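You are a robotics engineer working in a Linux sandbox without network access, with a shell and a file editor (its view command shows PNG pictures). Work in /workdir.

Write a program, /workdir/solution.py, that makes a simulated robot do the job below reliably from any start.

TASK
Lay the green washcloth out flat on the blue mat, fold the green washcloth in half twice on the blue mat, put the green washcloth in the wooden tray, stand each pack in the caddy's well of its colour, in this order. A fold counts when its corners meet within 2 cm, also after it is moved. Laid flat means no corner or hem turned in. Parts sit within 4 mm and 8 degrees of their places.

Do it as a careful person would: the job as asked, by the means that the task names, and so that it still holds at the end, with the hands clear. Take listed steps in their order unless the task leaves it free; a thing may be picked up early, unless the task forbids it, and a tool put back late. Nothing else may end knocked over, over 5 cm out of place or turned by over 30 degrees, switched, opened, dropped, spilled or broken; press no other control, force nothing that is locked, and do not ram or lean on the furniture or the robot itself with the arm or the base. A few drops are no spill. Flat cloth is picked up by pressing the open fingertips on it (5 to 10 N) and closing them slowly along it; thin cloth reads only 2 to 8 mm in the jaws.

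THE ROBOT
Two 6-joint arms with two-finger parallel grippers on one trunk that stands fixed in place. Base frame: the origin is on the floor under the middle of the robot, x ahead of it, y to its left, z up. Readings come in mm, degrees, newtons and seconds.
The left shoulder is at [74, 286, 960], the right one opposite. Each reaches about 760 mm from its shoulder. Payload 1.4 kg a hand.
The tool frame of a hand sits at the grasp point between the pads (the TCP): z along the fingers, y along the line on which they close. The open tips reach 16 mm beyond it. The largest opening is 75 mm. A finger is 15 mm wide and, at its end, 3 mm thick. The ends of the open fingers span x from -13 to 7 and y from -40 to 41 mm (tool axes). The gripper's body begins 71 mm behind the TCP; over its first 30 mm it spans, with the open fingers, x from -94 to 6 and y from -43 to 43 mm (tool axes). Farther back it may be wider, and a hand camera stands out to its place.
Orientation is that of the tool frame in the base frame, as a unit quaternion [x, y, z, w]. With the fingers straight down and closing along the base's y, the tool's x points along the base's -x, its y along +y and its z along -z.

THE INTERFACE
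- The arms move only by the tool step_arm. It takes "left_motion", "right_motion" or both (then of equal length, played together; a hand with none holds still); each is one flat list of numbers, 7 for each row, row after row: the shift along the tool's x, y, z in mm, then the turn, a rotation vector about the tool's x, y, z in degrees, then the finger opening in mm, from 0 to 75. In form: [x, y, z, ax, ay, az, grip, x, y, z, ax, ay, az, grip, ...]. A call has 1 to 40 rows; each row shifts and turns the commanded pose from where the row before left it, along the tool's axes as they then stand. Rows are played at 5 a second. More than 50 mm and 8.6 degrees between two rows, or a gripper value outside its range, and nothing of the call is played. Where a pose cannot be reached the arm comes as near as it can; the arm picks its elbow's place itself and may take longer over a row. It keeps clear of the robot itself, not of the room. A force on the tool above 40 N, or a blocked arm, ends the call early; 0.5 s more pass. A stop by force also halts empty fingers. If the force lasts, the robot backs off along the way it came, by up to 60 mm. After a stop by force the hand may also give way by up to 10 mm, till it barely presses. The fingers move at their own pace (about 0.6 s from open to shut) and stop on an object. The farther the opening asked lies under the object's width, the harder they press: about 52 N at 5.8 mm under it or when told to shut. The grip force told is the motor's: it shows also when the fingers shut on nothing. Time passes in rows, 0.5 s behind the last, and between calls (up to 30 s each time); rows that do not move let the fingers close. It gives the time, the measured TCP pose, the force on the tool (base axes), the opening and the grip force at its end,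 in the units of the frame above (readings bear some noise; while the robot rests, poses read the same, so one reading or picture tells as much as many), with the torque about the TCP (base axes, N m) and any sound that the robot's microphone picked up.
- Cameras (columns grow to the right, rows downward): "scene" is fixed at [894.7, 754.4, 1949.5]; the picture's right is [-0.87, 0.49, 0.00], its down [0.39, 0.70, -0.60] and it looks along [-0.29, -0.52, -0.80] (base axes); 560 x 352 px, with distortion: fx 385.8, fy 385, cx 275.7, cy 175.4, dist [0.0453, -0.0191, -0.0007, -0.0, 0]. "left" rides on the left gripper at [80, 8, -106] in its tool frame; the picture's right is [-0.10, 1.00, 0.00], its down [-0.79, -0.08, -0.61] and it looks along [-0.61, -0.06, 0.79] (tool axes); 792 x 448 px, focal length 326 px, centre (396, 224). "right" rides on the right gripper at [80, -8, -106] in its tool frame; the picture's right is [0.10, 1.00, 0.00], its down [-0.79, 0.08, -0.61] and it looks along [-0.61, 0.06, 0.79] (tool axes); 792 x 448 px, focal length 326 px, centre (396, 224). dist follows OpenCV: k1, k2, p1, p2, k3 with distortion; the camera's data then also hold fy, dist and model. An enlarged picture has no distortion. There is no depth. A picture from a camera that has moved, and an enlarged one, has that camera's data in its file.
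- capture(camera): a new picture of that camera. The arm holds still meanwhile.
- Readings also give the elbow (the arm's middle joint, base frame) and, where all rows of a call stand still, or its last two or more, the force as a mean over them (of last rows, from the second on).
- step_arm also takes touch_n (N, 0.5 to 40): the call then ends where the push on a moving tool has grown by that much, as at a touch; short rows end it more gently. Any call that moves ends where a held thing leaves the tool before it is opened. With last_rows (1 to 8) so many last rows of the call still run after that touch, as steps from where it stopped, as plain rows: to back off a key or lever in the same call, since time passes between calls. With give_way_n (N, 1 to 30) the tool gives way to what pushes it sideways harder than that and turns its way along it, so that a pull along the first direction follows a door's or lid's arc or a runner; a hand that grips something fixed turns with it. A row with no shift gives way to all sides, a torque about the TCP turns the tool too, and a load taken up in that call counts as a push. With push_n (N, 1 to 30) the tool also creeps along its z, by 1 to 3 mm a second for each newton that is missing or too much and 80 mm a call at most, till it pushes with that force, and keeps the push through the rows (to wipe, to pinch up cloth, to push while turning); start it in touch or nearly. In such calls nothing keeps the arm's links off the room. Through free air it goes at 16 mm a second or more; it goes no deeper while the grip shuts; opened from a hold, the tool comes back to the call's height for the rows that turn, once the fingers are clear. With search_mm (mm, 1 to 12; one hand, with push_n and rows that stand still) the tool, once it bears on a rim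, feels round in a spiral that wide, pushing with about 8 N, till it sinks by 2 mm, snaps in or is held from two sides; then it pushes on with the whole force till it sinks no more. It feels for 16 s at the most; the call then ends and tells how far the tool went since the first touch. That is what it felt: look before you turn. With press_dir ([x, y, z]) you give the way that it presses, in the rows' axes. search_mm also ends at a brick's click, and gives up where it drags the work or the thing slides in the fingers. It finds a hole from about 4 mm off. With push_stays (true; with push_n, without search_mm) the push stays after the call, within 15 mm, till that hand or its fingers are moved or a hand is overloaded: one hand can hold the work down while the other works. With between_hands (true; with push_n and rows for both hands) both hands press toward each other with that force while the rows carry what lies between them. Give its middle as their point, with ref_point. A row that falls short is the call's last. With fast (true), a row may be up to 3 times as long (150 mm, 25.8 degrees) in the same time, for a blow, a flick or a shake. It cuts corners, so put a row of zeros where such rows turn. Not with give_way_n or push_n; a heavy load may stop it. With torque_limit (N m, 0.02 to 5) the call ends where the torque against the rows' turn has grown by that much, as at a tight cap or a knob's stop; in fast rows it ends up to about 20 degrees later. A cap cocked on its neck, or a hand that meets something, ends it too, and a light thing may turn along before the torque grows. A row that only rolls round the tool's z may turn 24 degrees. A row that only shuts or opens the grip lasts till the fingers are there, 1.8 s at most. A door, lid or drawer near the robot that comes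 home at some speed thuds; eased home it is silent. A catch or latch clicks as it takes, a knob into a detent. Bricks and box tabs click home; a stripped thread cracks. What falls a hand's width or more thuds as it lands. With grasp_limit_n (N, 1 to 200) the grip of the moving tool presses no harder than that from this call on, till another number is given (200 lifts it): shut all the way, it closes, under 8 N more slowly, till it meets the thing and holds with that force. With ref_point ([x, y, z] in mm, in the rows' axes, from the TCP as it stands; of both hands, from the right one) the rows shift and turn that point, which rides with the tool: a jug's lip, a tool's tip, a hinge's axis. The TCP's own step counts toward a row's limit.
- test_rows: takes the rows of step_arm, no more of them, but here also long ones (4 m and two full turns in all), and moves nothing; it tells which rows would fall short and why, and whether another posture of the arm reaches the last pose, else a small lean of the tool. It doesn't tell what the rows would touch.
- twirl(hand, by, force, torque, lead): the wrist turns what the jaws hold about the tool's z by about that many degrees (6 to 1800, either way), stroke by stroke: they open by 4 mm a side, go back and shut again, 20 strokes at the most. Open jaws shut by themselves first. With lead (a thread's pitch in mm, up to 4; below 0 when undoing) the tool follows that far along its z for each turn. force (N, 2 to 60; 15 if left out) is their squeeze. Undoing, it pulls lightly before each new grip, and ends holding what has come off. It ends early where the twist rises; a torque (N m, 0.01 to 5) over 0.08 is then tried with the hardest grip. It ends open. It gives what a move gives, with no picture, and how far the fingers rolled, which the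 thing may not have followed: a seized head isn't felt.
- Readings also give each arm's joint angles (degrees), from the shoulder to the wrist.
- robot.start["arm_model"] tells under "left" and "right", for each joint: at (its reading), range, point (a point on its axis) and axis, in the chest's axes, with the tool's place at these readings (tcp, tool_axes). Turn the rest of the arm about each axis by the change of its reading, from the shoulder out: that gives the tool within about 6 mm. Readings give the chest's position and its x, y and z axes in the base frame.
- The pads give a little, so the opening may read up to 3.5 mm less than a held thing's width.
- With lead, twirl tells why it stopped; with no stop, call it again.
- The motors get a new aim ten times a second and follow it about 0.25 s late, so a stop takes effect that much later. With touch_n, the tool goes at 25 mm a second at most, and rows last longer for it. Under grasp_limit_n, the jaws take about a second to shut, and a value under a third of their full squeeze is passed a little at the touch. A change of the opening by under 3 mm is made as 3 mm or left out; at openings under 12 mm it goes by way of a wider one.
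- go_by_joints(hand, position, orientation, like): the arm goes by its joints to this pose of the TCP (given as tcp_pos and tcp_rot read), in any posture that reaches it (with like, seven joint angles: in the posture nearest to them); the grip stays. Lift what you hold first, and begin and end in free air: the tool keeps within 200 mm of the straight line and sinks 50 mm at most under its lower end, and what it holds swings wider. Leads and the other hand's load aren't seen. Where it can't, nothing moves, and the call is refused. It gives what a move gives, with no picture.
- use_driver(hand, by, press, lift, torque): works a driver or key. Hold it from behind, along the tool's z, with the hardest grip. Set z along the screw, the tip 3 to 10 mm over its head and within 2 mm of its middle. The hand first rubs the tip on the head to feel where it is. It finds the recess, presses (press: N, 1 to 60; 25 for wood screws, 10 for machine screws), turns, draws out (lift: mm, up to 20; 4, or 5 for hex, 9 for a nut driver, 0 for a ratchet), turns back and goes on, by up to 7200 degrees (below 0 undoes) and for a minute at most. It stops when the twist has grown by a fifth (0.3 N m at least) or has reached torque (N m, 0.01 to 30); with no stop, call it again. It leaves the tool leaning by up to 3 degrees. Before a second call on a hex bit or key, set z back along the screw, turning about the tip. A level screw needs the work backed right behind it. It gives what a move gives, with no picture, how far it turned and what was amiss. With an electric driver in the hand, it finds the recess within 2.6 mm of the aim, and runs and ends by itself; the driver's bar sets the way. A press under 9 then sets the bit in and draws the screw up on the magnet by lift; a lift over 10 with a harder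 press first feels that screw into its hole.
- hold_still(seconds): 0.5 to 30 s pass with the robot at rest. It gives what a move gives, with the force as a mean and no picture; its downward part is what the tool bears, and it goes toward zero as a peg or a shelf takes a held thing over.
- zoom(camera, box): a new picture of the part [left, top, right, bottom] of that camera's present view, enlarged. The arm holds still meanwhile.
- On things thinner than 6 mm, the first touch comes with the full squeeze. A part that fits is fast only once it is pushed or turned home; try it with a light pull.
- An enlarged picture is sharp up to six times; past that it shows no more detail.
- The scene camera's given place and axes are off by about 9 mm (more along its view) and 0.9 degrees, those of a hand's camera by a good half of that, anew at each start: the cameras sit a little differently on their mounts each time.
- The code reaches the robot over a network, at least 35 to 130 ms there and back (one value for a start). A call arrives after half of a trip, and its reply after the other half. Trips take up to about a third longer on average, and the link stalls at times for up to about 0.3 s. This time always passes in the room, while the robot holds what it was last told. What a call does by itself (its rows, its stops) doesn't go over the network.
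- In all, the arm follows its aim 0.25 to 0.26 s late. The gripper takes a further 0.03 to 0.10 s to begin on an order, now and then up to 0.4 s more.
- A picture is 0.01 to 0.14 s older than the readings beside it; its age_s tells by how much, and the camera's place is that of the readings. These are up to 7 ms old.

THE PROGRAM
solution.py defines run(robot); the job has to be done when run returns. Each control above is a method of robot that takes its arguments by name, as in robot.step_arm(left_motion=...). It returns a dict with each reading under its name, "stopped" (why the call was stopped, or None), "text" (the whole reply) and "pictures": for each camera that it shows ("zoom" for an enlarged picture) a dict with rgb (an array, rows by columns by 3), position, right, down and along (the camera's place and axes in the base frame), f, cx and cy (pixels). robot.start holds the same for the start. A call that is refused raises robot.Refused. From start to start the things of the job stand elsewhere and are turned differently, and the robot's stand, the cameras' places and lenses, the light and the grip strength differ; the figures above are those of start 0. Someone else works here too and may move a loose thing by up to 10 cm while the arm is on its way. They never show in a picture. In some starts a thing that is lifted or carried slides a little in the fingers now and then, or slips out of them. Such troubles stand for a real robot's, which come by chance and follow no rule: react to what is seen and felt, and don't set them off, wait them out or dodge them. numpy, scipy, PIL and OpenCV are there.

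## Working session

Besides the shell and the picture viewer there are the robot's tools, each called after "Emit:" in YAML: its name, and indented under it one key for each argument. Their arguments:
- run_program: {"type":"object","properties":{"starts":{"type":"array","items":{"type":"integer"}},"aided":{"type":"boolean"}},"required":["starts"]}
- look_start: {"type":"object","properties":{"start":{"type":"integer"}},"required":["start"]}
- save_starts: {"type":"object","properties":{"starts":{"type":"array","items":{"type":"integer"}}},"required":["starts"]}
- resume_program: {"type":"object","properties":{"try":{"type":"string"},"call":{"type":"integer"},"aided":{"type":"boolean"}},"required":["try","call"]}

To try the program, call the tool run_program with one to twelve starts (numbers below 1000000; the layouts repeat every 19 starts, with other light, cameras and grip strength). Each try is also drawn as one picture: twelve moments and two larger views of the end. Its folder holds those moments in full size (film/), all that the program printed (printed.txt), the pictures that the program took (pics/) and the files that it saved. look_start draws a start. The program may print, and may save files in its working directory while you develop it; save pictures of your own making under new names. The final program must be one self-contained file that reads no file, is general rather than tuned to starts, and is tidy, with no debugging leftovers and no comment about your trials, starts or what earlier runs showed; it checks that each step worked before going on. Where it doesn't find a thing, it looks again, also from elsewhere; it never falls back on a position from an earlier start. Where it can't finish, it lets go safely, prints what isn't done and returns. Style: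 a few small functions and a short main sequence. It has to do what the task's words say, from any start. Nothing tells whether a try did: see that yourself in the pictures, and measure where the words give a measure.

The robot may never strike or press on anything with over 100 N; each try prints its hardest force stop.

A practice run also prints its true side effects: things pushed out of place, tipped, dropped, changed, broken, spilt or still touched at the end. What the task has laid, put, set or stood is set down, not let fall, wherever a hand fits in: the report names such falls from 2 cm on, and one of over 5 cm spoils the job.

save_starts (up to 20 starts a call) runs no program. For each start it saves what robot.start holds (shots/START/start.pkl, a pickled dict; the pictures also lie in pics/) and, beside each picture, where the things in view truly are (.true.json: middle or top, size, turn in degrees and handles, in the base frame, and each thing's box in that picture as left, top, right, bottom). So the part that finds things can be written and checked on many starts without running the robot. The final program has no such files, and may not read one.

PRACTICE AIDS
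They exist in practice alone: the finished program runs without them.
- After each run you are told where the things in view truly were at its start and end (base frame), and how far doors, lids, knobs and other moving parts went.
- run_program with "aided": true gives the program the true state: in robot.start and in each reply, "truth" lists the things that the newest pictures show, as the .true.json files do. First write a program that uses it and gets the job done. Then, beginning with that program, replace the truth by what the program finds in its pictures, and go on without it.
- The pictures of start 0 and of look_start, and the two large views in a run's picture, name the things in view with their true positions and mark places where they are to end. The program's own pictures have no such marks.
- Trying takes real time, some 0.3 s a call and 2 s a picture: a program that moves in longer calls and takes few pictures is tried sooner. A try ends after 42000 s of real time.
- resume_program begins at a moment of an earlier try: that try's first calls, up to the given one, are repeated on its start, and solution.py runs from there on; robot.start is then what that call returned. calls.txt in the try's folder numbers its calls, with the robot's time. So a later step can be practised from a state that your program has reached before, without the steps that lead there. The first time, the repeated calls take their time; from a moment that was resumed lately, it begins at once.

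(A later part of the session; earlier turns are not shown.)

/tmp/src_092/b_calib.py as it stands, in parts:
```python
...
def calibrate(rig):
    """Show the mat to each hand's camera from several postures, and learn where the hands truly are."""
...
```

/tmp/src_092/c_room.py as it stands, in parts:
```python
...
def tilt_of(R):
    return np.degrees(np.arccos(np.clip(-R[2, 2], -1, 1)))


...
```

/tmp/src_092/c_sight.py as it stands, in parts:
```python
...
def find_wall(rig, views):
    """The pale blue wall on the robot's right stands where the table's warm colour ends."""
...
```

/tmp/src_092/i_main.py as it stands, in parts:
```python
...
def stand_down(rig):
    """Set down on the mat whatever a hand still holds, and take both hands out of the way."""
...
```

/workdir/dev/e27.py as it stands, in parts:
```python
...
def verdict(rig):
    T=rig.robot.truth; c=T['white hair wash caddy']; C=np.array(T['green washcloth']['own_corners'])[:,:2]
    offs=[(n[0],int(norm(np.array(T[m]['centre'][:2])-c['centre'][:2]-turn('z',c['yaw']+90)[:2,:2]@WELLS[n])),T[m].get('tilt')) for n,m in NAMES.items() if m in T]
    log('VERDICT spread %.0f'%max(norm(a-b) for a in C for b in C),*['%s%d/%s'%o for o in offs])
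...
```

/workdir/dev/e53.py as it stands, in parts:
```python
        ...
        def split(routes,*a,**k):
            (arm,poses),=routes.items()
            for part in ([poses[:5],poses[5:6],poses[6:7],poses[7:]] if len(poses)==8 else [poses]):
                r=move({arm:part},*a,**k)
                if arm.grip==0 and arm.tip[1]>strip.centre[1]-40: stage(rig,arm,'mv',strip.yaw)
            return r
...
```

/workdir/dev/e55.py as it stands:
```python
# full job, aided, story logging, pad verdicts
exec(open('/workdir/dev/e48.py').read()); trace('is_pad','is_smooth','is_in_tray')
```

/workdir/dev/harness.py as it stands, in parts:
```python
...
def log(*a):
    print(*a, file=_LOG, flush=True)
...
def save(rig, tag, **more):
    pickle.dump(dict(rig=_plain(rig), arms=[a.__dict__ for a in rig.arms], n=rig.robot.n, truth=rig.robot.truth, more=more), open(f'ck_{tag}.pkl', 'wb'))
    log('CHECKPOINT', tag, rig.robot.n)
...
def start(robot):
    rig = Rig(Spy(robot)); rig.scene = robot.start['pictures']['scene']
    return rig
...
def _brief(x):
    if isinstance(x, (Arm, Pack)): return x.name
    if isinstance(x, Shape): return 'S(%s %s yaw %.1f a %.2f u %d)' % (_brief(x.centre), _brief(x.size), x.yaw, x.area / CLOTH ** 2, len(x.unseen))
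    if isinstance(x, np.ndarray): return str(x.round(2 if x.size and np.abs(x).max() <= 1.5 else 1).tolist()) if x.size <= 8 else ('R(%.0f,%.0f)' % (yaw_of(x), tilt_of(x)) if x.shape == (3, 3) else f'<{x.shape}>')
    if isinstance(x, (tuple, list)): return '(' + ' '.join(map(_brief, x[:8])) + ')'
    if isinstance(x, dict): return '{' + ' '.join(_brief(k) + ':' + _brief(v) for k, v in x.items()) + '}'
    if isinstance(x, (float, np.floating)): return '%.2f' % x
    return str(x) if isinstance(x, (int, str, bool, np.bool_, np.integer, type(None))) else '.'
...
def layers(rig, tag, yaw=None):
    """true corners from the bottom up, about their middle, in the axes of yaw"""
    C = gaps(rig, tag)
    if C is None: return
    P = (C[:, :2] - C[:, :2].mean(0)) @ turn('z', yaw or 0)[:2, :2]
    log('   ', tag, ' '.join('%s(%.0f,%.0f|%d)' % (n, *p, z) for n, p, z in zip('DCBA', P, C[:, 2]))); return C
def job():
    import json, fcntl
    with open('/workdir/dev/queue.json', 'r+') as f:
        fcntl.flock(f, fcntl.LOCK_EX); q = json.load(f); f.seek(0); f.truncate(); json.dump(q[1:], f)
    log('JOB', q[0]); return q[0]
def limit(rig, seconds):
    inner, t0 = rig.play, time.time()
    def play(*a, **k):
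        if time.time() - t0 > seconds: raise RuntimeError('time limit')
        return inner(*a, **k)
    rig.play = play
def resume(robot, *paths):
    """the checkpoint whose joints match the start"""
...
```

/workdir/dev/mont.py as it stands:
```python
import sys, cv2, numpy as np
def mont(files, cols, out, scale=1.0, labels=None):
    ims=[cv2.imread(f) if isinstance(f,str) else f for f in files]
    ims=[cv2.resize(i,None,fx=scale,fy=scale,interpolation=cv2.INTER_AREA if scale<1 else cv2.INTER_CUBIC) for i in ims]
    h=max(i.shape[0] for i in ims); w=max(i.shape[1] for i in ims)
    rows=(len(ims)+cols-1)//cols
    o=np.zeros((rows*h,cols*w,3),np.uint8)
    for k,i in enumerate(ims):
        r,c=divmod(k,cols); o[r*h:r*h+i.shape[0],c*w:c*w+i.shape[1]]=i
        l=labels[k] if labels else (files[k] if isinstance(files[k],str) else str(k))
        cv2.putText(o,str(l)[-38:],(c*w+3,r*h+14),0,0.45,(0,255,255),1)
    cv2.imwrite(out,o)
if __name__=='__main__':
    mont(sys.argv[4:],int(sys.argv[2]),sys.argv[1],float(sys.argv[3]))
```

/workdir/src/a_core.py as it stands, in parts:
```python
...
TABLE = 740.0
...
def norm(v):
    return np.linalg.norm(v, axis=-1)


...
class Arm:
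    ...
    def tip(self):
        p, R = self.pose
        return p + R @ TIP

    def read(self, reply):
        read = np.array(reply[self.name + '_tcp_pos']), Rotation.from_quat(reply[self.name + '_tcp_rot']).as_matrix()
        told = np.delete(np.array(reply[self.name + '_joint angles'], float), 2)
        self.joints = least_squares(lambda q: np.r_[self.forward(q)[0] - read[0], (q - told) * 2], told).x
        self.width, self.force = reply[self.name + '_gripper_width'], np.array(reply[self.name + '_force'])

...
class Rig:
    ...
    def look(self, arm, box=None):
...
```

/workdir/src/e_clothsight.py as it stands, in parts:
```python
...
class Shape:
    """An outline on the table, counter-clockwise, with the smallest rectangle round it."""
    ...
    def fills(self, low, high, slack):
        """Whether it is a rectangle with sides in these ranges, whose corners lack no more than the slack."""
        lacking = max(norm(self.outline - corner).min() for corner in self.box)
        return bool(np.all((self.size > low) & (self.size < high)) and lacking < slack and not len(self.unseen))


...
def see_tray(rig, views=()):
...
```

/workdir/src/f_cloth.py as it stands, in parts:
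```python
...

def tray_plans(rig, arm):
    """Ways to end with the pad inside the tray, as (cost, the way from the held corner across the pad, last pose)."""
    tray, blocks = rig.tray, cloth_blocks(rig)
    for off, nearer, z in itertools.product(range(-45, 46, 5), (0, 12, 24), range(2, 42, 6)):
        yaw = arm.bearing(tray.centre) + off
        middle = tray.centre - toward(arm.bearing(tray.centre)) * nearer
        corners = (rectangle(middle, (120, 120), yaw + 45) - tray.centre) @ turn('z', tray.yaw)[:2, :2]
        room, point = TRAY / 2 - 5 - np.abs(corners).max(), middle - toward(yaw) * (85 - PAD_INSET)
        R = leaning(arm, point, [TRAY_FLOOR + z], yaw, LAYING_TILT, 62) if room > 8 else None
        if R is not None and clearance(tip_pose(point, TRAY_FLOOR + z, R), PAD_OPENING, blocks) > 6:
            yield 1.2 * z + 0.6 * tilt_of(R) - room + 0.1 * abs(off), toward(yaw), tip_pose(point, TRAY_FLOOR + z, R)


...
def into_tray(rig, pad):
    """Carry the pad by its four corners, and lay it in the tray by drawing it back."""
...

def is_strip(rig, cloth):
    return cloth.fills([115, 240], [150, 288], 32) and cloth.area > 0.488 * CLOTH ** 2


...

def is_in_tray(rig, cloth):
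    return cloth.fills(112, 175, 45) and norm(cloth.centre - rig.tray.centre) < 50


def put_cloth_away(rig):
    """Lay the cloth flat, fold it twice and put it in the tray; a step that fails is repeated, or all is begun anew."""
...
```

```bash
cd /workdir; cat dev/build.sh; cat dev/e50.py; cat src/a_core.py
```

```text
#!/bin/bash
# usage: dev/build.sh experiment.py  -> solution.py
cd /workdir; cat $(ls src/[a-y]_*.py) dev/harness.py "$1" > solution.py; python3 -m py_compile solution.py && echo built
# depth of the layers in the jaws. JOB {tests:[[tilt,inset,extra press mm]]}
exec(open('/workdir/dev/e49.py').read().split('def run(robot)')[0])
def run(robot):
    J=job(); rig,more=resume(robot,'088*/ck_into_tray1.pkl'); limit(rig,1100); arm=rig.left
    pad=Shape.__new__(Shape); pad.__dict__.update(more['args'][0])
    try:
        for tilt,inset,deeper in J['tests']:
            inward, corner = toward(pad.yaw - 45), pad.squared(135)
            corner = corner + inward * ((pad.tip(pad.yaw + 135) - corner) @ inward); point = corner + inset * inward
            R=facing(pad.yaw-45,tilt); spots={arm:(point,R)}
            hover(rig,spots,75); rig.move({arm:[tip_pose(point,TABLE+28,R)]},20,rest=2); rig.settle(spots,2.0,1)
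            h=press(rig,spots,4)[arm]
            if deeper: rig.move({arm:[tip_pose(point,h-deeper,R)]},7)
            log('TEST',tilt,inset,deeper,'F',arm.force[2]); inhand(rig,'open')
            if not work_jaws(rig,spots,0,12): rig.set_grip(spots,0,rows=2)
            rig.move({arm:[tip_pose(arm.tip,TABLE+14,R),tip_pose(point,TABLE+60,R)]},10,rest=1); inhand(rig,'lifted')
            cv2.imwrite('l_%d_%d_%d.png'%(tilt,inset,deeper),rig.look(arm).rgb[60:330,250:550,::-1])
            last=tip_pose(point,TABLE+3,R); rig.move({arm:[last]},10,rest=1); arm.grip=arm.width; rig.set_grip([arm],PAD_OPENING,rows=10)
            above=shifted(last,UP*70); rig.move({arm:[shifted(last,UP*12-15*R[:,2]),shifted(above,-30*R[:,2])]},12); arm.grip=0.0
            rig.move({arm:[above,tip_pose(point,TABLE+11,R),above]},10); layers(rig,'END',pad.yaw)
            pad=see_cloth(rig,FOUR_LAYERS)
    except Exception: log(traceback.format_exc())
"""Flatten, fold and put away a washcloth, then stand six packs in the wells of their colour.

Lengths are in mm and angles in degrees. A pose is a pair (position, rotation matrix) in the base frame.
"""
import itertools

import cv2
import numpy as np
from scipy.ndimage import map_coordinates, minimum_filter1d
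from scipy.optimize import least_squares
from scipy.spatial import cKDTree
from scipy.spatial.transform import Rotation

# ---------------------------------------------------------------- the robot and the things

JOINT_RANGE = np.array([[-148, 173], [-88, 118], [28, 175], [-88, 88], [2, 178], [-118, 118]], float)
UPPER_ARM, FOREARM, WRIST, HAND = 264.0, np.array([-60.0, 0, 245]), 74.0, np.array([44.0, 0, 166.3])
JOINT_LAG = np.array([0.26, 0.8, 0.7, 0.5, 0.4, 0.43])    # how far friction keeps a joint behind its aim
JOINT_PLAY = np.array([0.07, 0.0, 0.04, 0.0, 0.05, 0.0])
# An arm's errors: joint zeros (6), base shift (3), camera shift (3), camera turn (3), base lean (2).
USUAL_ERRORS = np.array([0, 0.9, -0.3] + [0] * 13 + [-0.8])
ERROR_SPREAD = np.array([0.4, 0.6, 0.6, 3, 3, 3, 10, 7, 8, 4, 4, 5, 0.5, 0.5, 0.5, 0.3, 0.3])
TIP = np.array([0.0, 0, 16])                              # the fingers' end, in the tool frame
TABLE = 740.0
MAT_TOP, MAT_SIZE = TABLE + 1, np.array([416.0, 376.0])
UP = np.array([0, 0, 1.0])
PICTURE = np.array([792, 448])


class GiveUp(Exception):
    """A step could not be done."""


# ---------------------------------------------------------------- geometry

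def turn(axis, degrees):
    c, s = np.cos(np.radians(degrees)), np.sin(np.radians(degrees))
    return np.array({'x': [[1, 0, 0], [0, c, -s], [0, s, c]],
                     'y': [[c, 0, s], [0, 1, 0], [-s, 0, c]],
                     'z': [[c, -s, 0], [s, c, 0], [0, 0, 1]]}[axis])


def facing(yaw, tilt=0.0):
    """The hand with level jaws, its fingers leaning by tilt from straight down toward the heading yaw."""
    return turn('z', yaw) @ turn('y', 180 - tilt)


def rotvec(matrix):
    return Rotation.from_matrix(matrix).as_rotvec(degrees=True)


def rotmat(vector):
    return Rotation.from_rotvec(vector, degrees=True).as_matrix()


def norm(v):
    return np.linalg.norm(v, axis=-1)


def unit(v):
    return v / (np.linalg.norm(v, axis=-1, keepdims=True) + 1e-12)


def heading(v):
    return np.degrees(np.arctan2(v[1], v[0]))


def toward(degrees):
    return np.array([np.cos(np.radians(degrees)), np.sin(np.radians(degrees))])


def wrap(degrees, period=360):
    return (degrees + period / 2) % period - period / 2


def at(xy, z):
    return np.array([xy[0], xy[1], z], float)


def shifted(pose, shift):
    return pose[0] + shift, pose[1]


def between(a, b, part):
    return a[0] + (b[0] - a[0]) * part, a[1] @ rotmat(rotvec(a[1].T @ b[1]) * part)


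def rows_between(a, b, shift, angle):
    return int(np.ceil(max(norm(b[0] - a[0]) / shift, norm(rotvec(a[1].T @ b[1])) / angle, 1) - 1e-6))


def within_range(q):
    return np.clip(q, JOINT_RANGE[:, 0] + 0.5, JOINT_RANGE[:, 1] - 0.5)


def rectangle(centre, size, yaw):
    corners = np.array([[-1, -1], [1, -1], [1, 1], [-1, 1]]) * np.asarray(size) / 2
    return np.asarray(centre)[:2] + corners @ turn('z', yaw)[:2, :2].T


# ---------------------------------------------------------------- one arm

class Arm:
    """An arm's kinematics, with the errors that lie between its readings and where it truly is."""

    def __init__(self, name):
        self.name, self.side = name, 1 if name == 'left' else -1
        self.base = np.array([60.0, 300.0 * self.side, 960.0])
        self.errors = USUAL_ERRORS
        self.way = np.zeros(6)          # the way that each joint last turned
        self.lag, self.droop = JOINT_LAG, np.zeros(6)
        along, right = unit(np.array([-0.6095, -0.0605 * self.side, 0.7905])), [-0.0975 * self.side, 0.9952, 0]
        down = unit(np.cross(along, right))
        self.mount = np.array([80.0, 8 * self.side, -106]), np.array([np.cross(down, along), down, along]).T
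        self.sightings, self.fingers, self.misses = [], [], []
        self.stopped, self.played = False, 0      # since the commanded pose was last set anew
        self.joints = self.sent = self.aim = self.grip = self.width = self.force = self.lens = None

    def links(self, q):
        """Shoulder, elbow and the two wrist points, then the tool's pose."""
        R = turn('z', -self.side * q[0])
        points = [self.base + R[:, 0] * 20]
        for angle, link in zip(q[1:4], (UP * UPPER_ARM, FOREARM, UP * WRIST)):
            R = R @ turn('y', angle)
            points.append(points[-1] + R @ link)
        R = R @ turn('x', -self.side * (q[4] - 90)) @ turn('z', -self.side * q[5])
        return points, (points[-1] + R @ HAND, R)

    def forward(self, q):
        return self.links(q)[1]

    def inverse(self, pose):
        wrist = pose[0] - pose[1] @ HAND - self.base
        azimuth = heading(wrist)
        R = turn('z', -azimuth) @ pose[1]
        pitch = heading([R[2, 2], R[0, 2]]) % 360
        R = turn('y', -pitch) @ R
        swing = heading([R[2, 2], -R[1, 2]])
        roll = heading((turn('x', -swing) @ R)[:, 0])
        span = np.array([wrist[2], norm(wrist[:2]) - 20]) - WRIST * toward(pitch)
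        fore = norm(FOREARM)
        cosine = (span @ span - UPPER_ARM ** 2 - fore ** 2) / (2 * UPPER_ARM * fore)
        bend = np.degrees(np.arccos(np.clip(cosine, -1, 1)))
        shoulder = heading(span) - heading([UPPER_ARM, 0] + fore * toward(bend))
        elbow = bend + heading([FOREARM[2], -FOREARM[0]])
        return np.array([-self.side * azimuth, shoulder, elbow, pitch - shoulder - elbow,
                         90 - self.side * swing, -self.side * roll])

    def wrist_motor(self, pose):
        """Points round the end of the motor that stands out of the wrist."""
        (_, _, upper, wrist), _ = self.links(self.inverse(pose))
        along, side = unit(wrist - upper), at(toward(self.bearing(wrist) + 90), 0)
        return wrist + 90 * np.cross(along, side) + 31 * toward(np.arange(0, 360, 45)).T @ [along, side]

    def sag(self, q):
        """How far the weight of the hand bends the elbow and the wrist."""
        points, (p, R) = self.links(q)
        out = toward(-self.side * q[0])
        hand = (p + R @ [-35, 0, -90])[:2] @ out
        elbow, wrist = points[1][:2] @ out, points[2][:2] @ out
        return np.array([0, 0, 0.002 * (hand - elbow) + 0.0025 * (wrist - elbow), 0.003 * (hand - wrist), 0, 0])

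    def true_pose(self, q, way, errors):
        p, R = self.forward(q + errors[:6] + self.sag(q) - JOINT_PLAY * way)
        lean = turn('x', errors[15]) @ turn('y', errors[16])
        return self.base + errors[6:9] + lean @ (p - self.base), lean @ R

    def camera_mount(self, errors):
        return self.mount[0] + errors[9:12], rotmat(errors[12:15]) @ self.mount[1]

    def camera_pose(self, pose, errors=None):
        place, axes = self.camera_mount(self.errors if errors is None else errors)
        return pose[0] + pose[1] @ place, pose[1] @ axes

    def readings_for(self, pose):
        lean = turn('x', self.errors[15]) @ turn('y', self.errors[16])
        q = self.inverse((self.base + (pose[0] - self.base - self.errors[6:9]) @ lean, lean.T @ pose[1]))
        return q - self.errors[:6] - self.sag(q)

    def reaches(self, pose, margin=3.0):
        q = self.readings_for(pose)
        return bool(np.all((q > JOINT_RANGE[:, 0] + margin) & (q < JOINT_RANGE[:, 1] - margin)))

    def leaned(self, pose):
        """The pose, leaned outward about the fingertips by as little as brings it within reach."""
        tip = pose[0] + pose[1] @ TIP
        axis = at(toward(self.bearing(tip) - 90), 0)
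        for angle in np.arange(0, 70, 0.5):
            R = rotmat(axis * angle) @ pose[1]
            if self.reaches((tip - R @ TIP, R), 2):
                return tip - R @ TIP, R
        raise GiveUp(f'a place is out of the {self.name} hand\'s reach')

    def bearing(self, point):
        return heading(np.asarray(point)[:2] - self.base[:2])

    @property
    def pose(self):
        return self.true_pose(self.joints, self.way, self.errors)

    @property
    def tip(self):
        p, R = self.pose
        return p + R @ TIP

    def read(self, reply):
        read = np.array(reply[self.name + '_tcp_pos']), Rotation.from_quat(reply[self.name + '_tcp_rot']).as_matrix()
        told = np.delete(np.array(reply[self.name + '_joint angles'], float), 2)
        self.joints = least_squares(lambda q: np.r_[self.forward(q)[0] - read[0], (q - told) * 2], told).x
        self.width, self.force = reply[self.name + '_gripper_width'], np.array(reply[self.name + '_force'])

    def forget_command(self):
        self.sent, self.aim = self.joints.copy(), self.pose

    def row_to(self, q):
        (p0, R0), (p1, R1) = self.forward(self.sent), self.forward(q)
        self.sent, self.played = q, self.played + 1
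        return [*(R0.T @ (p1 - p0)), *rotvec(R0.T @ R1), self.grip]


# ---------------------------------------------------------------- pictures

class View:
    """A picture together with the pose of its camera."""

    def __init__(self, picture, pose=None):
        self.rgb = np.ascontiguousarray(picture['rgb'])
        self.hsv = cv2.cvtColor(cv2.GaussianBlur(self.rgb, (0, 0), 0.8), cv2.COLOR_RGB2HSV)
        self.focal = np.array([picture['f'], picture.get('fy', picture['f'])])
        self.centre = np.array([picture['cx'], picture['cy']]) - 0.5
        self.place, self.axes = pose or (np.array(picture['position']),
                                         np.array([picture['right'], picture['down'], picture['along']]).T)

    def rays(self, pixels):
        """Directions in the camera's own axes."""
        flat = (np.asarray(pixels, float) - self.centre) / self.focal
        return np.concatenate([flat, np.ones(flat.shape[:-1] + (1,))], -1)

    def on_level(self, pixels, z):
        rays = self.rays(pixels) @ self.axes.T
        return self.place + rays * ((z - self.place[2]) / np.minimum(rays[..., 2:], -1e-3))

    def pixels(self, points):
        local = (np.asarray(points, float) - self.place) @ self.axes
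        return local[..., :2] / np.maximum(local[..., 2:], 1e-3) * self.focal + self.centre

    def inside(self, pixels, margin=0):
        return np.all((pixels >= margin) & (pixels <= np.array(self.rgb.shape[1::-1]) - 1 - margin), -1)

    def coloured(self, hue, spread, saturation, value=35):
        off = np.abs(wrap(self.hsv[..., 0].astype(float) - hue, 180))
        return (off <= spread) & (self.hsv[..., 1] >= saturation) & (self.hsv[..., 2] >= value)


def sample(image, pixels):
    return map_coordinates(image.astype(np.float32), [pixels[..., 1], pixels[..., 0]], order=1, mode='nearest')


def morph(mask, operation, size):
    disc = cv2.getStructuringElement(cv2.MORPH_ELLIPSE, (size, size))
    return cv2.morphologyEx(mask.astype(np.uint8), operation, disc) > 0


def outlines(mask, least_area):
    """The outer contours of a mask's blobs, the largest first."""
    found, _ = cv2.findContours(mask.astype(np.uint8), cv2.RETR_EXTERNAL, cv2.CHAIN_APPROX_NONE)
    return [c[:, 0].astype(float) for c in sorted(found, key=cv2.contourArea, reverse=True)
            if cv2.contourArea(c) >= least_area]


def sharpen_outline(outline, image, reach=4.0):
    """Move each point of an outline to where the image falls most steeply outward; also gives the normals."""
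    along = unit(np.roll(outline, -4, 0) - np.roll(outline, 4, 0))
    normals = np.c_[-along[:, 1], along[:, 0]]
    steps = np.arange(-reach, reach + 0.1, 0.25)
    fall = -np.gradient(sample(image, outline[:, None] + normals[:, None] * steps[:, None]), axis=1)
    weight = np.clip(fall - 0.5 * fall.max(1, keepdims=True), 0, None) + 1e-9
    return outline + normals * ((weight @ steps) / weight.sum(1))[:, None], normals


# ---------------------------------------------------------------- moving

class Rig:
    """Both arms, moved in true poses."""

    def __init__(self, robot):
        self.robot = robot
        self.left, self.right = self.arms = Arm('left'), Arm('right')
        for arm in self.arms:
            arm.read(robot.start)
            arm.forget_command()
            arm.grip = min(75.0, arm.width)
            arm.lens = {key: robot.start['pictures'][arm.name][key] for key in ('f', 'cx', 'cy')}
        self.mat = None     # x, y and yaw
        self.wall = self.tray = None

    def other(self, arm):
        return self.right if arm is self.left else self.left

    def wall_room(self, arm, pose, width):
        points = np.concatenate([*hand_points(pose, width), arm.wrist_motor(pose)])
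        return np.inf if self.wall is None else self.wall.distance(points).min()

    def play(self, rows, **options):
        """Play rows; tells whether all of them ran as given."""
        for first in range(0, len(next(iter(rows.values()))), 40):
            motions = {arm.name + '_motion': [float(x) for row in part[first:first + 40] for x in row]
                       for arm, part in rows.items()}
            self.reply = self.robot.step_arm(**motions, **options)
            for arm in self.arms:
                arm.read(self.reply)
            astray = [arm for arm in rows if first + 40 >= len(rows[arm]) and not options
                      and rows_between(arm.forward(arm.sent), arm.forward(arm.joints), 35, 8) > 1]
            if self.reply['stopped'] or 'short' in self.reply['text'] or astray:
                for arm in rows:
                    arm.forget_command()
                self.left.stopped = self.right.stopped = True
                return False
        return True

    def follow(self, paths, rest=0, grip=None, **options):
        """Play one row for each set of joint readings, aiming ahead of each joint by its friction.

        Given a grip, the jaws go evenly to that opening on the way.
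        """
        goals = {}
        for arm, path in paths.items():
            goals[arm], last = [], arm.readings_for(arm.aim)
            for q in map(within_range, path):
                arm.way = np.clip(arm.way + (q - last) / 0.1, -1, 1)
                goals[arm].append(within_range(q + arm.droop + (arm.lag + JOINT_PLAY) * arm.way))
                last = q
            goals[arm] += ([goals[arm][-1]] + [within_range(last + arm.droop + JOINT_PLAY * arm.way)] * rest)[:rest]
            arm.aim = arm.true_pose(last, 0, arm.errors)
        rows = {arm: [] for arm in paths}
        for done, step in enumerate(zip(*goals.values())):
            parts = max(rows_between(arm.forward(arm.sent), arm.forward(q), 46, 8) for arm, q in zip(goals, step))
            for arm, q in zip(goals, step):
                if grip is not None:
                    arm.grip = grip + (arm.grip - grip) * (1 - 1 / max(1, len(paths[arm]) - done))
                rows[arm] += [arm.row_to(q) for q in np.linspace(arm.sent, q, parts + (parts > 1) + 1)[1:]]
        return self.play(rows, **options)

    def move(self, routes, step=25.0, rest=0, **options):
        """Take hands along straight lines through their lists of poses, in step with each other."""
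        paths = {arm: [] for arm in routes}
        last = {arm: arm.aim for arm in routes}
        for poses in zip(*routes.values()):
            goal = dict(zip(routes, poses))
            count = max(rows_between(last[arm], goal[arm], step, 5.5) for arm in routes)
            for arm in routes:
                paths[arm] += [arm.readings_for(arm.leaned(between(last[arm], goal[arm], (k + 1) / count)))
                               for k in range(count)]
            last = goal
        return self.follow(paths, rest, **options)

    def swing(self, goals, step=36.0, rest=2):
        """Take hands to poses by turning their joints evenly, without dipping or nearing the wall on the way."""
        for arm in goals:
            self.renew_command(arm)
            arm.lag, arm.droop = JOINT_LAG, np.zeros(6)
        ends = {arm: (arm.readings_for(arm.aim), arm.readings_for(arm.leaned(pose))) for arm, pose in goals.items()}
        count = 1
        for arm, (a, b) in ends.items():
            poses = [arm.forward(q) for q in np.linspace(a, b, 11)]
            for (p0, R0), (p1, R1) in zip(poses, poses[1:]):
                count = max(count, 10 * norm(p1 - p0) / step, 10 * norm(rotvec(R0.T @ R1)) / 5.5)
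        paths = {}
        for arm, (a, b) in ends.items():
            path = np.linspace(a, b, int(np.ceil(count)) + 1)
            poses = [arm.true_pose(q, 0, arm.errors) for q in path]
            room = np.array([[0, min(25, self.wall_room(arm, pose, arm.grip)), pose[0][2]] for pose in poses])
            lacks = np.maximum(0, np.linspace(room[0], room[-1], len(room)) - room)
            paths[arm] = [q if norm(lack) < 1 else arm.readings_for(arm.leaned(shifted(pose, lack)))
                          for q, pose, lack in zip(path, poses, lacks)][1:]
        return self.follow(paths, rest)

    def renew_command(self, arm):
        """Rows are relative, so the robot's own commanded pose strays at a stop and in the long run: set it anew."""
        if arm.stopped or arm.played > 80 and not holds(arm):
            p, R = arm.forward(arm.sent)
            try:
                arm.read(self.robot.go_by_joints(hand=arm.name, position=p.tolist(),
                                                 orientation=Rotation.from_matrix(R).as_quat().tolist()))
                arm.stopped, arm.played = False, 0
            except self.robot.Refused:
                pass

    def settle(self, arms, within=1.5, tries=4):
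        """Nudge the joints until the fingertips are where they were aimed, learning their friction and load."""
        for _ in range(tries):
            off = [arm for arm in arms if norm(arm.tip - arm.aim[0] - arm.aim[1] @ TIP) > within]
            if not off:
                return True
            rows = {}
            for arm in off:
                miss = np.clip(arm.readings_for(arm.aim) + JOINT_PLAY * arm.way - arm.joints, -0.8, 0.8)
                arm.droop = np.clip(arm.droop + 0.45 * miss * arm.way ** 2, -1, 1)
                arm.lag = np.clip(arm.lag + 0.45 * miss * arm.way, 0.3 * JOINT_LAG, 1.8 * JOINT_LAG)
                push = np.clip(miss / 0.12, -1, 1) ** 3
                arm.way = np.where(np.abs(push) > 0.5, np.sign(miss), arm.way)
                goal = arm.readings_for(arm.aim) + arm.droop + JOINT_PLAY * arm.way
                rows[arm] = [arm.row_to(within_range(q)) for q in [goal + arm.lag * push] * 3 + [goal]]
            self.play(rows)
        return False

    def set_grip(self, arms, width, rows=1, **options):
        """Bring the jaws to an opening, evenly over so many rows."""
        steps = {arm: np.linspace(arm.grip, width, rows + 1)[1:] for arm in arms}
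        for arm in arms:
            arm.grip = width
        sway = 0.6 * (-1) ** np.arange(rows + rows % 2)     # rows that do not move would each wait for the fingers
        return self.play({arm: [[x, 0, 0, 0, 0, 0, w] for x, w in zip([*sway, 0], [*steps[arm], width, width])]
                          for arm in arms}, **options)

    def look(self, arm, box=None):
        if box is None:
            picture = self.robot.capture(camera=arm.name)['pictures'][arm.name]
        else:
            picture = self.robot.zoom(camera=arm.name, box=[int(x) for x in box])['pictures']['zoom']
        view = View(picture, arm.camera_pose(arm.pose))
        view.arm, view.joints, view.way, view.width = arm, arm.joints.copy(), arm.way.copy(), arm.width
        return view
```

```bash
cd /workdir; grep -h -E 'TEST|HAND|    END' runs/091*/log.txt | cut -c1-150 | head -40; grep -h -E 'HAND' runs/089*/log.txt | cut -c1-150 | head -14; grep -n 'def tip_pose' -A4 src/*.py; grep -n 'def leaning' -A14 src/*.py
```

```text
TEST 15 22 0 F 6.3
HAND open     w74.9 z3 D(18,-8,5) C(16,-17,11) B(12,4,-7) A(18,-0,-1) sp 21
HAND lifted   w10.1 z61 D(13,-3,-5) C(13,-1,5) B(5,2,-18) A(11,0,-10) sp 6
    END D(-1,-1|749) C(-7,-10|744) B(5,4|761) A(3,6|753)
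TEST 0 22 0 F 5.9
HAND open     w74.9 z1 D(20,-3,10) C(16,-14,13) B(21,4,-3) A(23,4,7) sp 19
HAND lifted   w11.5 z60 D(18,-2,-8) C(16,-5,13) B(17,4,-25) A(18,4,-13) sp 9
    END D(-3,-8|750) C(7,8|744) B(-3,-2|762) A(-0,1|753)
TEST 33 22 6 F 15.8
HAND open     w74.5 z6 D(8,-5,6) C(15,13,9) B(6,-1,-7) A(10,4,1) sp 19
HAND lifted   w8.6 z64 D(3,-3,-5) C(8,0,9) B(-3,3,-20) A(2,2,-10) sp 7
    END D(-4,-15|756) C(7,16|745) B(-2,1|766) A(-1,-1|758)
TEST 33 17 0 F 8.3
HAND open     w74.9 z6 D(-4,-17,7) C(13,13,9) B(-2,-5,-6) A(1,-5,2) sp 33
HAND lifted   w6.8 z65 D(-9,-3,0) C(9,-0,9) B(-10,1,-16) A(-6,0,-7) sp 10
    END D(-1,-21|751) C(3,22|743) B(-2,0|758) A(-0,-1|752)
TEST 33 28 0 F 7.1
HAND open     w74.9 z7 D(-2,-28,12) C(26,5,3) B(7,-14,-3) A(9,-14,4) sp 43
HAND lifted   w8.6 z65 D(-6,-2,10) C(13,-3,-8) B(-2,2,-22) A(2,1,-5) sp 26
    END D(1,-20|750) C(-1,15|743) B(-1,4|755) A(0,0|750)
TEST 15 17 0 F 7.7
HAND open     w74.9 z3 D(-11,-19,12) C(17,3,12) B(5,-4,3) A(3,-6,8) sp 35
HAND lifted   w8.6 z65 D(-13,-0,10) C(11,2,6) B(3,2,-14) A(2,-0,-1) sp 25
    END D(15,-12|749) C(-3,8|743) B(-6,5|757) A(-5,-1|753)
TEST 22 22 6 F 15.5
HAND open     w74.5 z4 D(-13,0,16) C(14,-1,10) B(9,-5,-2) A(6,-7,4) sp 27
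HAND lifted   w8.6 z62 D(-13,-0,11) C(7,-2,5) B(6,-3,-24) A(3,-3,-4) sp 30
    END D(8,-31|750) C(1,30|745) B(-8,1|764) A(-2,0|753)
TEST 33 22 0 F 6.8
HAND open     w74.9 z6 D(-22,-30,26) C(19,12,5) B(-1,-16,-4) A(1,-13,8) sp 62
HAND lifted   w6.1 z64 D(-13,-17,24) C(11,-0,8) B(-5,-1,-13) A(-2,-0,6) sp 33
    END D(9,-32|749) C(1,22|746) B(-10,6|750) A(-0,4|747)
HAND 5 rows   w74.9 z29 D(20,8,24) C(25,-5,31) B(13,6,13) A(19,6,16) sp 13
HAND 4 rows   w74.9 z31 D(25,4,22) C(30,-10,30) B(18,1,12) A(24,2,15) sp 13
HAND 4 rows   w74.9 z9 D(13,5,4) C(17,-9,12) B(5,3,-7) A(11,3,-3) sp 13
HAND 1 rows   w74.9 z7 D(11,5,3) C(15,-8,10) B(4,3,-8) A(9,3,-5) sp 13
HAND 1 rows   w74.9 z6 D(11,5,2) C(15,-8,10) B(3,3,-8) A(9,3,-5) sp 13
HAND 13 rows  w6.6 z6 D(6,2,0) C(13,-2,10) B(-6,-4,-23) A(2,0,-11) sp 5
HAND 3 rows   w6.6 z19 D(6,2,1) C(14,-1,10) B(-7,-2,-23) A(3,1,-10) sp 5
HAND 4 rows   w6.6 z56 D(5,2,1) C(12,-1,10) B(-8,-3,-22) A(2,1,-11) sp 5
HAND 10 rows  w6.6 z182 D(4,3,-1) C(12,0,8) B(-8,-2,-24) A(1,2,-12) sp 5
HAND 22 rows  w4.7 z194 D(6,1,-1) C(10,0,8) B(-11,-2,-22) A(2,-0,-10) sp 11
HAND 18 rows  w4.3 z15 D(5,2,0) C(9,1,11) B(-12,-2,-21) A(2,1,-9) sp 5
HAND 11 rows  w44.1 z12 D(-0,-2,-0) C(4,3,15) B(-3,-4,-20) A(-2,-4,-8) sp 15
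HAND 9 rows   w44.1 z105 D(36,-1,87) C(40,4,102) B(34,-2,66) A(34,-2,77) sp 16
HAND 17 rows  w0.0 z81 D(42,-4,65) C(42,5,74) B(47,-1,51) A(43,-3,58) sp 18
src/c_room.py:53:def tip_pose(point, z, R):
src/c_room.py-54-    """The pose that has the fingertips over a point, their lowest corner at the height z."""
src/c_room.py-55-    return at(point, z + 6.5 * abs(R[2, 0])) - R @ TIP, R
src/c_room.py-56-
src/c_room.py-57-
src/c_room.py:58:def leaning(arm, point, heights, yaw, least=0, most=80, roll=0):
src/c_room.py-59-    """The most upright hand of this heading and roll that reaches the point at all the heights; None if none does."""
src/c_room.py-60-    away = 1 if abs(wrap(yaw - arm.bearing(point))) <= 90 else -1
src/c_room.py-61-    for tilt in range(least, most + 1, 3):
src/c_room.py-62-        R = turn('z', yaw) @ turn('x', roll) @ facing(0, away * tilt)
src/c_room.py-63-        if all(arm.reaches(tip_pose(point, z, R)) for z in heights):
src/c_room.py-64-            return R
src/c_room.py-65-    return None
src/c_room.py-66-
src/c_room.py-67-
src/c_room.py-68-def tilt_of(R):
src/c_room.py-69-    return np.degrees(np.arccos(np.clip(-R[2, 2], -1, 1)))
src/c_room.py-70-
src/c_room.py-71-
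src/c_room.py-72-def yaw_of(R):
```

```bash
cd /workdir; cat > /tmp/tr.py <<'E'
import glob,re,sys
sys.path.insert(0,'dev'); from mont import mont
fs=[];ls=[]
for d in sorted(glob.glob('runs/088*')+glob.glob('runs/092*')+glob.glob('runs/109*')+glob.glob('runs/118*')):
    L=open(d+'/log.txt').read().split('\n')
    for i,l in enumerate(L):
        if l.startswith('into_tray') and l.endswith('True'):
            see=next((x for x in L[i:] if x.startswith('SEE')),'')
            if see:
                sp=int(see.split()[-1])
                if sp>=14: fs.append(d+'/t_%02d.png'%int(see.split()[1])); ls.append(d[5:]+' sp %d'%sp)
o=sorted(range(len(fs)),key=lambda k:-int(ls[k].split()[-1]))[:20]
mont([fs[k] for k in o],5,'/tmp/m.png',0.75,[ls[k] for k in o])
E
python3 /tmp/tr.py
```

```text
(no output)
```

View /tmp/m.png

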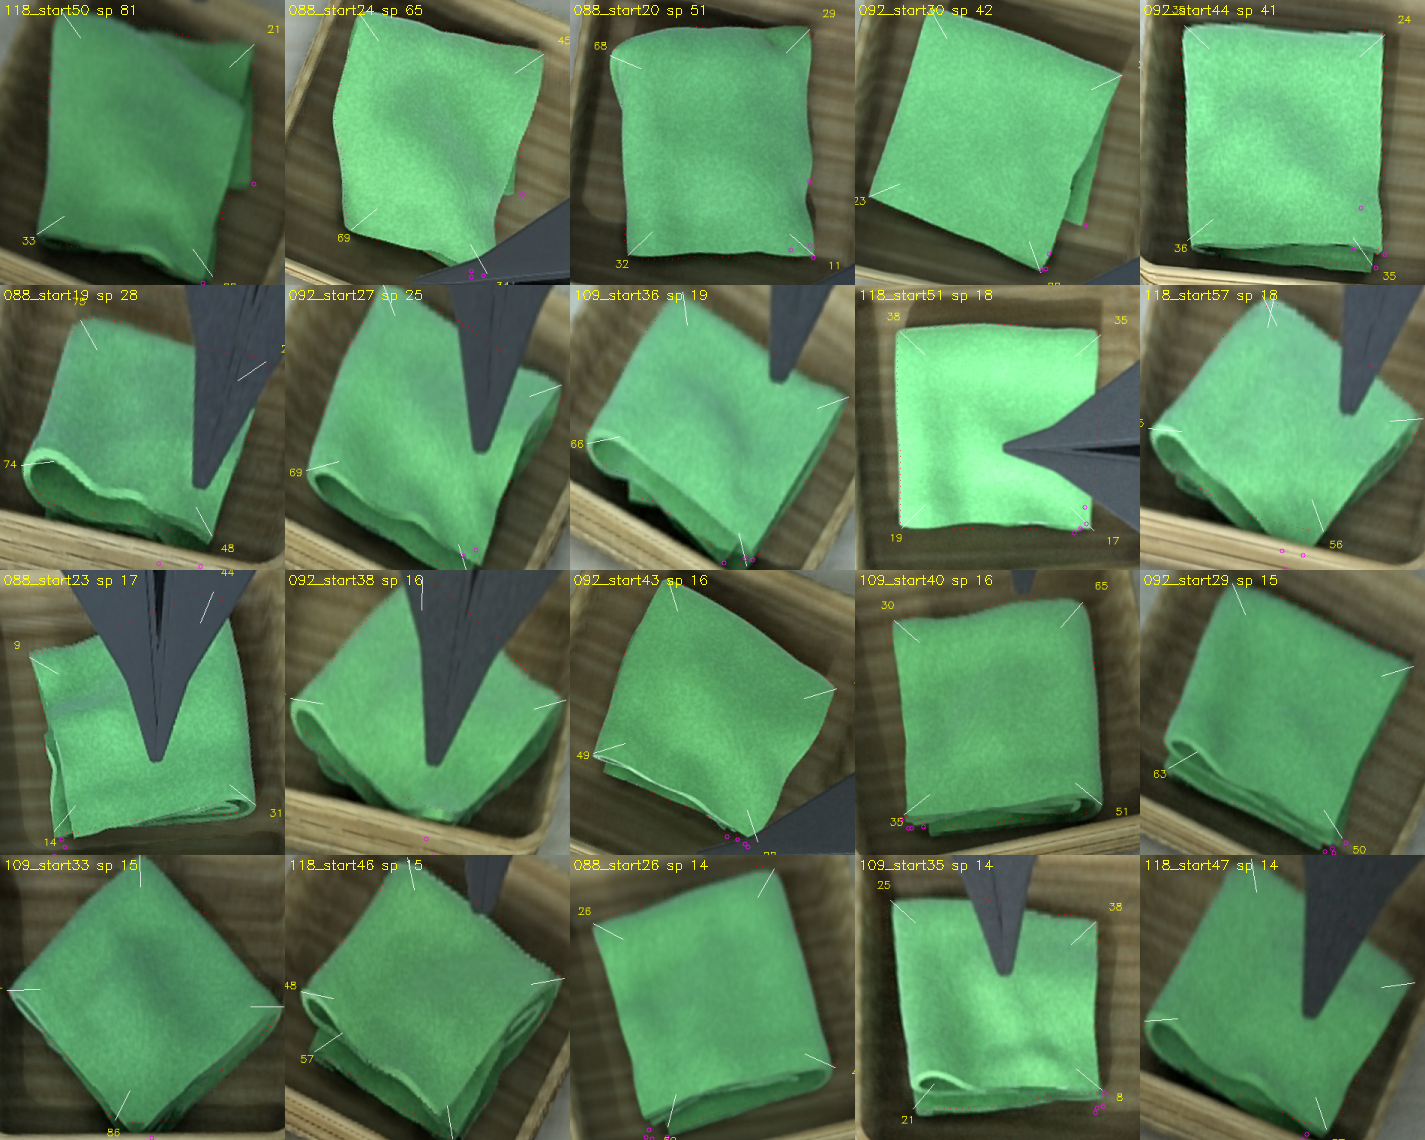

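```bash
cd /workdir; cat > dev/e58.py <<'E'
# tray step from a 118/109 checkpoint with corners in the hand's frame and hand pictures. JOB {set:{...}, sub:[[old,new]]}
import inspect
def inhand(rig,tag,n=[0]):
    v=rig.look(rig.left); rig.robot.capture(camera='scene'); t=rig.robot.truth['green washcloth']; C=np.array(t['own_corners'],float); C[:,:2]+=rig.off
    if not hasattr(rig,'order'): rig.order=np.argsort(C[:,2])
    C=C[rig.order]; a=rig.left; p,R=a.pose; H=(C-p)@R; n[0]+=1; cv2.imwrite('h_%02d.png'%n[0],v.rgb[...,::-1])
    log('HAND %d %-8s w%.1f z%.0f tilt %.0f'%(n[0],tag,a.width,a.tip[2]-TABLE,tilt_of(R)),' '.join('L%d(%.0f,%.0f,%.0f)'%(k+1,*h) for k,h in enumerate(H)),'sp %.0f'%max(norm(x[:2]-y[:2]) for x in C for y in C))
SRC=open('/workdir/src/f_cloth.py').read()
def run(robot):
    J=job(); rig,more=resume(robot,'118*/ck_into_tray1.pkl','109*/ck_into_tray1.pkl'); limit(rig,600)
    code=SRC[SRC.index('def tray_plans'):SRC.index('def is_strip')]
    for old,new in J.get('sub',[]):
        assert old in code,old; code=code.replace(old,new)
    exec(code,globals()); globals().update(J.get('set',{}))
    pad=Shape.__new__(Shape); pad.__dict__.update(more['args'][0])
    inner=rig.play; on=[False]
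    def play(rows,**k):
        r=inner(rows,**k); n=len(next(iter(rows.values())))
        if rig.left.tip[2]<TABLE+20: on[0]=True
        if on[0] and n>2: inhand(rig,'%d rows'%n)
        return r
    rig.play=play
    try:
        into_tray(rig,pad); layers(rig,'END',pad.yaw)
    except Exception: log(traceback.format_exc())
E
dev/build.sh dev/e58.py; python3 - <<'E'
import json
json.dump([{}, {"sub":[["min(tips, default=-7) + 4, -12, 4","min(tips, default=-7) + 4, -12, -3"]]}, {"set":{"PAD_INSET":26.0}}],open('dev/queue.json','w'))
E
```

```text
built
```

Emit:
resume_program:
  try: "118_start50"
  call: 145
  aided: true

```text
start 50: the program ran to its end; ended at 311 s after 43 calls; force stops 0; side effects: none; picture: runs/119_start50/film.png
truly, at the start (base frame, mm): green washcloth middle [384.0, 308.0, 757.0], its own corners [[472.0, 336.0, 752.0], [465.0, 249.0, 743.0], [446.0, 216.0, 756.0], [267.0, 372.0, 749.0]], 40% lying open; blue mat top [478.0, -50.0, 741.0], turned -90.0 degrees; towel basket top [685.0, 274.0, 745.0], turned -113.0 degrees; baby shampoo bottle middle [338.0, -337.0, 795.0], turned -120.0 degrees; hair rinse bottle middle [298.0, -413.0, 790.0], turned 119.0 degrees; curl spray can middle [398.0, -412.0, 792.0], turned -117.0 degrees; hair butter jar middle [367.0, -525.0, 767.0], turned 151.0 degrees; scalp oil bottle middle [333.0, -276.0, 775.0], turned 106.0 degrees; hair foam bottle middle [527.0, -518.0, 782.0], turned 109.0 degrees; white hair wash caddy middle [538.0, -360.0, 755.0], turned -90.0 degrees
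truly, at the end (base frame, mm): green washcloth middle [689.0, 272.0, 759.0], its own corners [[609.0, 245.0, 754.0], [611.0, 241.0, 748.0], [608.0, 243.0, 767.0], [608.0, 240.0, 761.0]], 25% lying open; blue mat top [478.0, -50.0, 741.0], turned -90.0 degrees; towel basket top [685.0, 274.0, 745.0], turned -113.0 degrees; baby shampoo bottle middle [338.0, -337.0, 795.0], turned -120.0 degrees; hair rinse bottle middle [298.0, -413.0, 790.0], turned 119.0 degrees; curl spray can middle [398.0, -412.0, 792.0], turned -117.0 degrees; hair butter jar middle [367.0, -525.0, 767.0], turned 151.0 degrees; scalp oil bottle middle [333.0, -276.0, 775.0], turned 106.0 degrees; hair foam bottle middle [527.0, -518.0, 782.0], turned 109.0 degrees; wooden tray middle [685.0, 274.0, 760.0], turned -113.0 degrees; white hair wash caddy middle [538.0, -360.0, 755.0], turned -90.0 degrees; yellow toddler t-shirt middle [497.0, 592.0, 760.0], its own corners (two of the hem, then the upper outer ends) [[452.0, 613.0, 741.0], [484.0, 609.0, 742.0], [435.0, 622.0, 743.0], [527.0, 538.0, 741.0]], the middle of its top edge [504.0, 661.0, 742.0], 28% lying open
```

```bash
cd /workdir; grep -E 'JOB|HAND|    END|TRUE' runs/119_start50/log.txt | cut -c1-170; python3 dev/mont.py /tmp/m.png 3 0.6 runs/119_start50/h_0[1-6].png
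```

```text
JOB {}
HAND 1 4 rows   w75.1 z6 tilt 18 L1(20,-5,11) L2(16,-1,1) L3(16,-10,-1) L4(7,-16,-2) sp 17
HAND 2 13 rows  w8.5 z3 tilt 19 L1(22,-0,7) L2(17,1,-1) L3(14,-1,-6) L4(0,-3,-18) sp 13
HAND 3 3 rows   w8.5 z16 tilt 18 L1(21,1,7) L2(17,2,0) L3(14,-1,-6) L4(1,-2,-18) sp 12
HAND 4 4 rows   w8.5 z53 tilt 18 L1(21,1,8) L2(17,1,-0) L3(14,-0,-5) L4(-0,-2,-18) sp 13
HAND 5 12 rows  w8.5 z214 tilt 18 L1(21,1,7) L2(16,2,-1) L3(14,-0,-7) L4(-1,-1,-19) sp 13
HAND 6 25 rows  w7.0 z224 tilt 64 L1(16,3,6) L2(12,3,-1) L3(10,1,-6) L4(-5,0,-17) sp 12
HAND 7 20 rows  w6.7 z10 tilt 31 L1(17,6,8) L2(13,3,-2) L3(11,2,-7) L4(-4,1,-17) sp 7
HAND 8 11 rows  w44.0 z10 tilt 30 L1(16,2,9) L2(12,6,3) L3(10,2,-4) L4(1,3,-13) sp 5
HAND 9 9 rows   w44.0 z103 tilt 30 L1(51,0,97) L2(47,4,92) L3(46,0,84) L4(41,2,79) sp 5
HAND 10 18 rows  w0.0 z77 tilt 30 L1(49,-0,67) L2(47,4,61) L3(46,0,54) L4(42,3,49) sp 5
TRUE END [[609, 246, 754], [611, 242, 748], [608, 244, 767], [608, 241, 761]] mid [689. 273. 759.] open 0.25 top 779.0 spread 5
    END D(-0,3|754) C(2,-1|748) B(-1,1|767) A(-1,-2|761)
```

View /tmp/m.png

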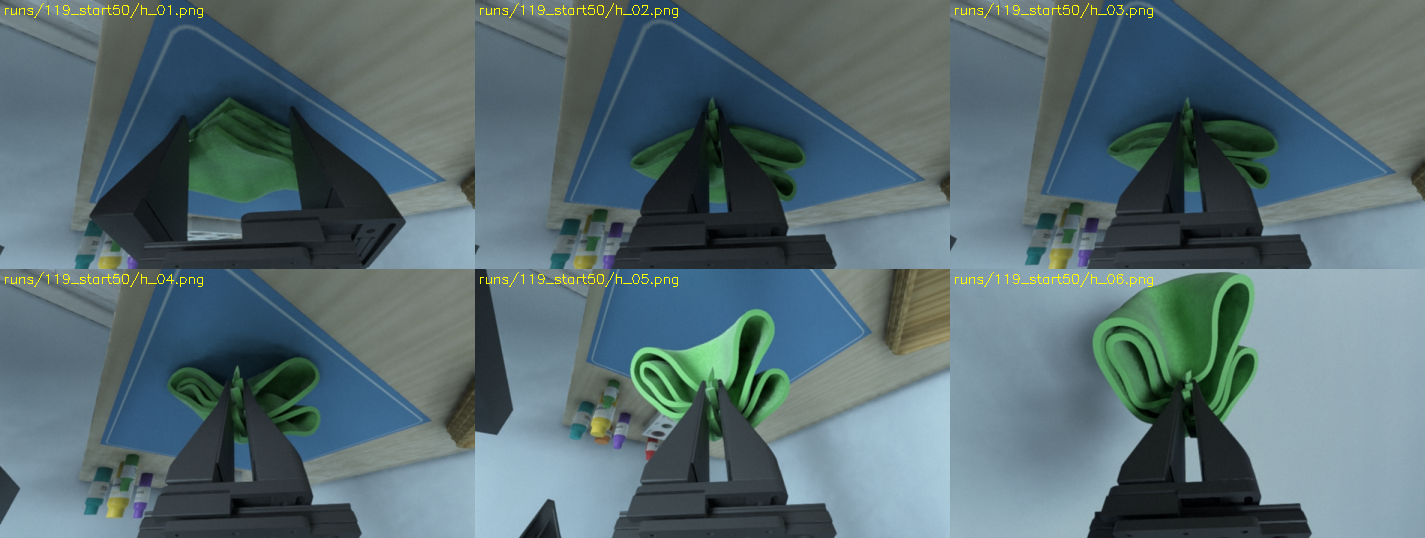

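```bash
cd /workdir; python3 - <<'E'
p='src/f_cloth.py'; s=open(p).read()
s=s.replace('''def is_in_tray(rig, cloth):
    return cloth.fills(112, 175, 45) and norm(cloth.centre - rig.tray.centre) < 50
''','''def is_in_tray(rig, cloth):
    """Whether the pad lies in the tray, with no layer left behind to widen it."""
    return cloth.fills(112, 165, 45) and cloth.size.prod() < 146 ** 2 and norm(cloth.centre - rig.tray.centre) < 50
''')
open(p,'w').write(s)
E
cat > dev/e59.py <<'E'
# cloth only, twice: the second time begins from the tray
exec(open('/workdir/dev/e55.py').read())
def run(robot):
    rig=start(robot); limit(rig,5400)
    try:
        views=calibrate(rig); find_wall(rig,views); T=rig.robot.truth
        rig.off=rig.mat[:2]-np.array(T['blue mat']['top'][:2]); see_tray(rig,views); log('MAT',rig.mat,'TRAY',_brief(rig.tray),T['wooden tray']['centre'][:2]+rig.off,T['wooden tray']['yaw'])
        put_cloth_away(rig); save(rig,'again'); log('AGAIN'); put_cloth_away(rig); save(rig,'packs'); stand_down(rig); print('done')
    except Exception as e:
        log(traceback.format_exc()); print('EXC',e)
E
dev/build.sh dev/e59.py; cat dev/story.py; cat src/i_main.py
```

```text
built
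# one line per see: outcome and the action after it
import sys,glob,re
for run in sorted(r for p in sys.argv[1:] for r in glob.glob('runs/'+p)):
    out=[]
    for l in open(run+'/log.txt'):
        w=l.split()
        if l.startswith('SEE'): out.append('%s:%s'%(w[1],re.search(r' a (\S+)',l)[1].lstrip('0'))+(' sp%s'%w[-1] if w[-2]=='spread' and int(w[-1])<70 else ''))
        elif l.startswith('CYCLE'): out.append("\n  "+l.strip())
        elif l.startswith('PINCH'): out.append('('+' '.join('%s%.0f>%.1f'%p for p in eval(l[6:].replace('np.float64','')))+')')
        elif l.startswith('free_hem'): out.append('h-' if 'None' in l.split('->')[1] else 'h+')
        elif re.match(r'(drag|slide|stretch|spread_out|fold_once|fold_again|into_tray) ',l): out.append(w[0].upper()+('' if 'True' in w[-1] else '!'))
        elif l.startswith('move_pack'): out.append('P+' if 'True' in w[-1] else 'P-')
        elif l.startswith('push_clear'): out.append('PUSH')
        elif l.startswith('VERDICT'): out.append(l.strip())
        elif re.match(r'[<\w>.]*(Error|GiveUp)',l): out.append(l.strip()[:60])
        elif 'stopped in' in l and 'held thing' not in l or 'short' in l: out.append('[STOP %s]'%w[0])
    print(run[5:],' '.join(out))
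# ---------------------------------------------------------------- the job

def stand_down(rig):
    """Set down on the mat whatever a hand still holds, and take both hands out of the way."""
    for arm in rig.arms:
        if holds(arm) and rig.mat is not None:
            above = at(on_mat(rig, np.array([400, 100 * arm.side]), 100), PACKS_TOP + 90), arm.aim[1]
            rig.move({arm: [lifted(arm, arm.aim, above[0][2])]}, 18)
            rig.swing({arm: above}, 25)
            rig.move({arm: [(at(above[0], TABLE + 25), above[1])]}, 10, touch_n=8)
            let_go(rig, [arm], min(75.0, arm.width + 25))
        rig.move({arm: [lifted(arm, arm.aim, PACKS_TOP + 50)]}, 18)
        rig.swing({arm: parked(arm)})


def run(robot):
    rig = Rig(robot)
    undone = ['fold the washcloth and put it in the tray', 'stand the packs in their wells']
    try:
        views = calibrate(rig)
        find_wall(rig, views)
        see_tray(rig, views)
        put_cloth_away(rig)
        undone.pop(0)
        stand_packs(rig)
        print('All done.')
    except (GiveUp, robot.Refused) as trouble:
        print(f'Not done: {"; ".join(undone)} ({trouble}).')
    stand_down(rig)
```

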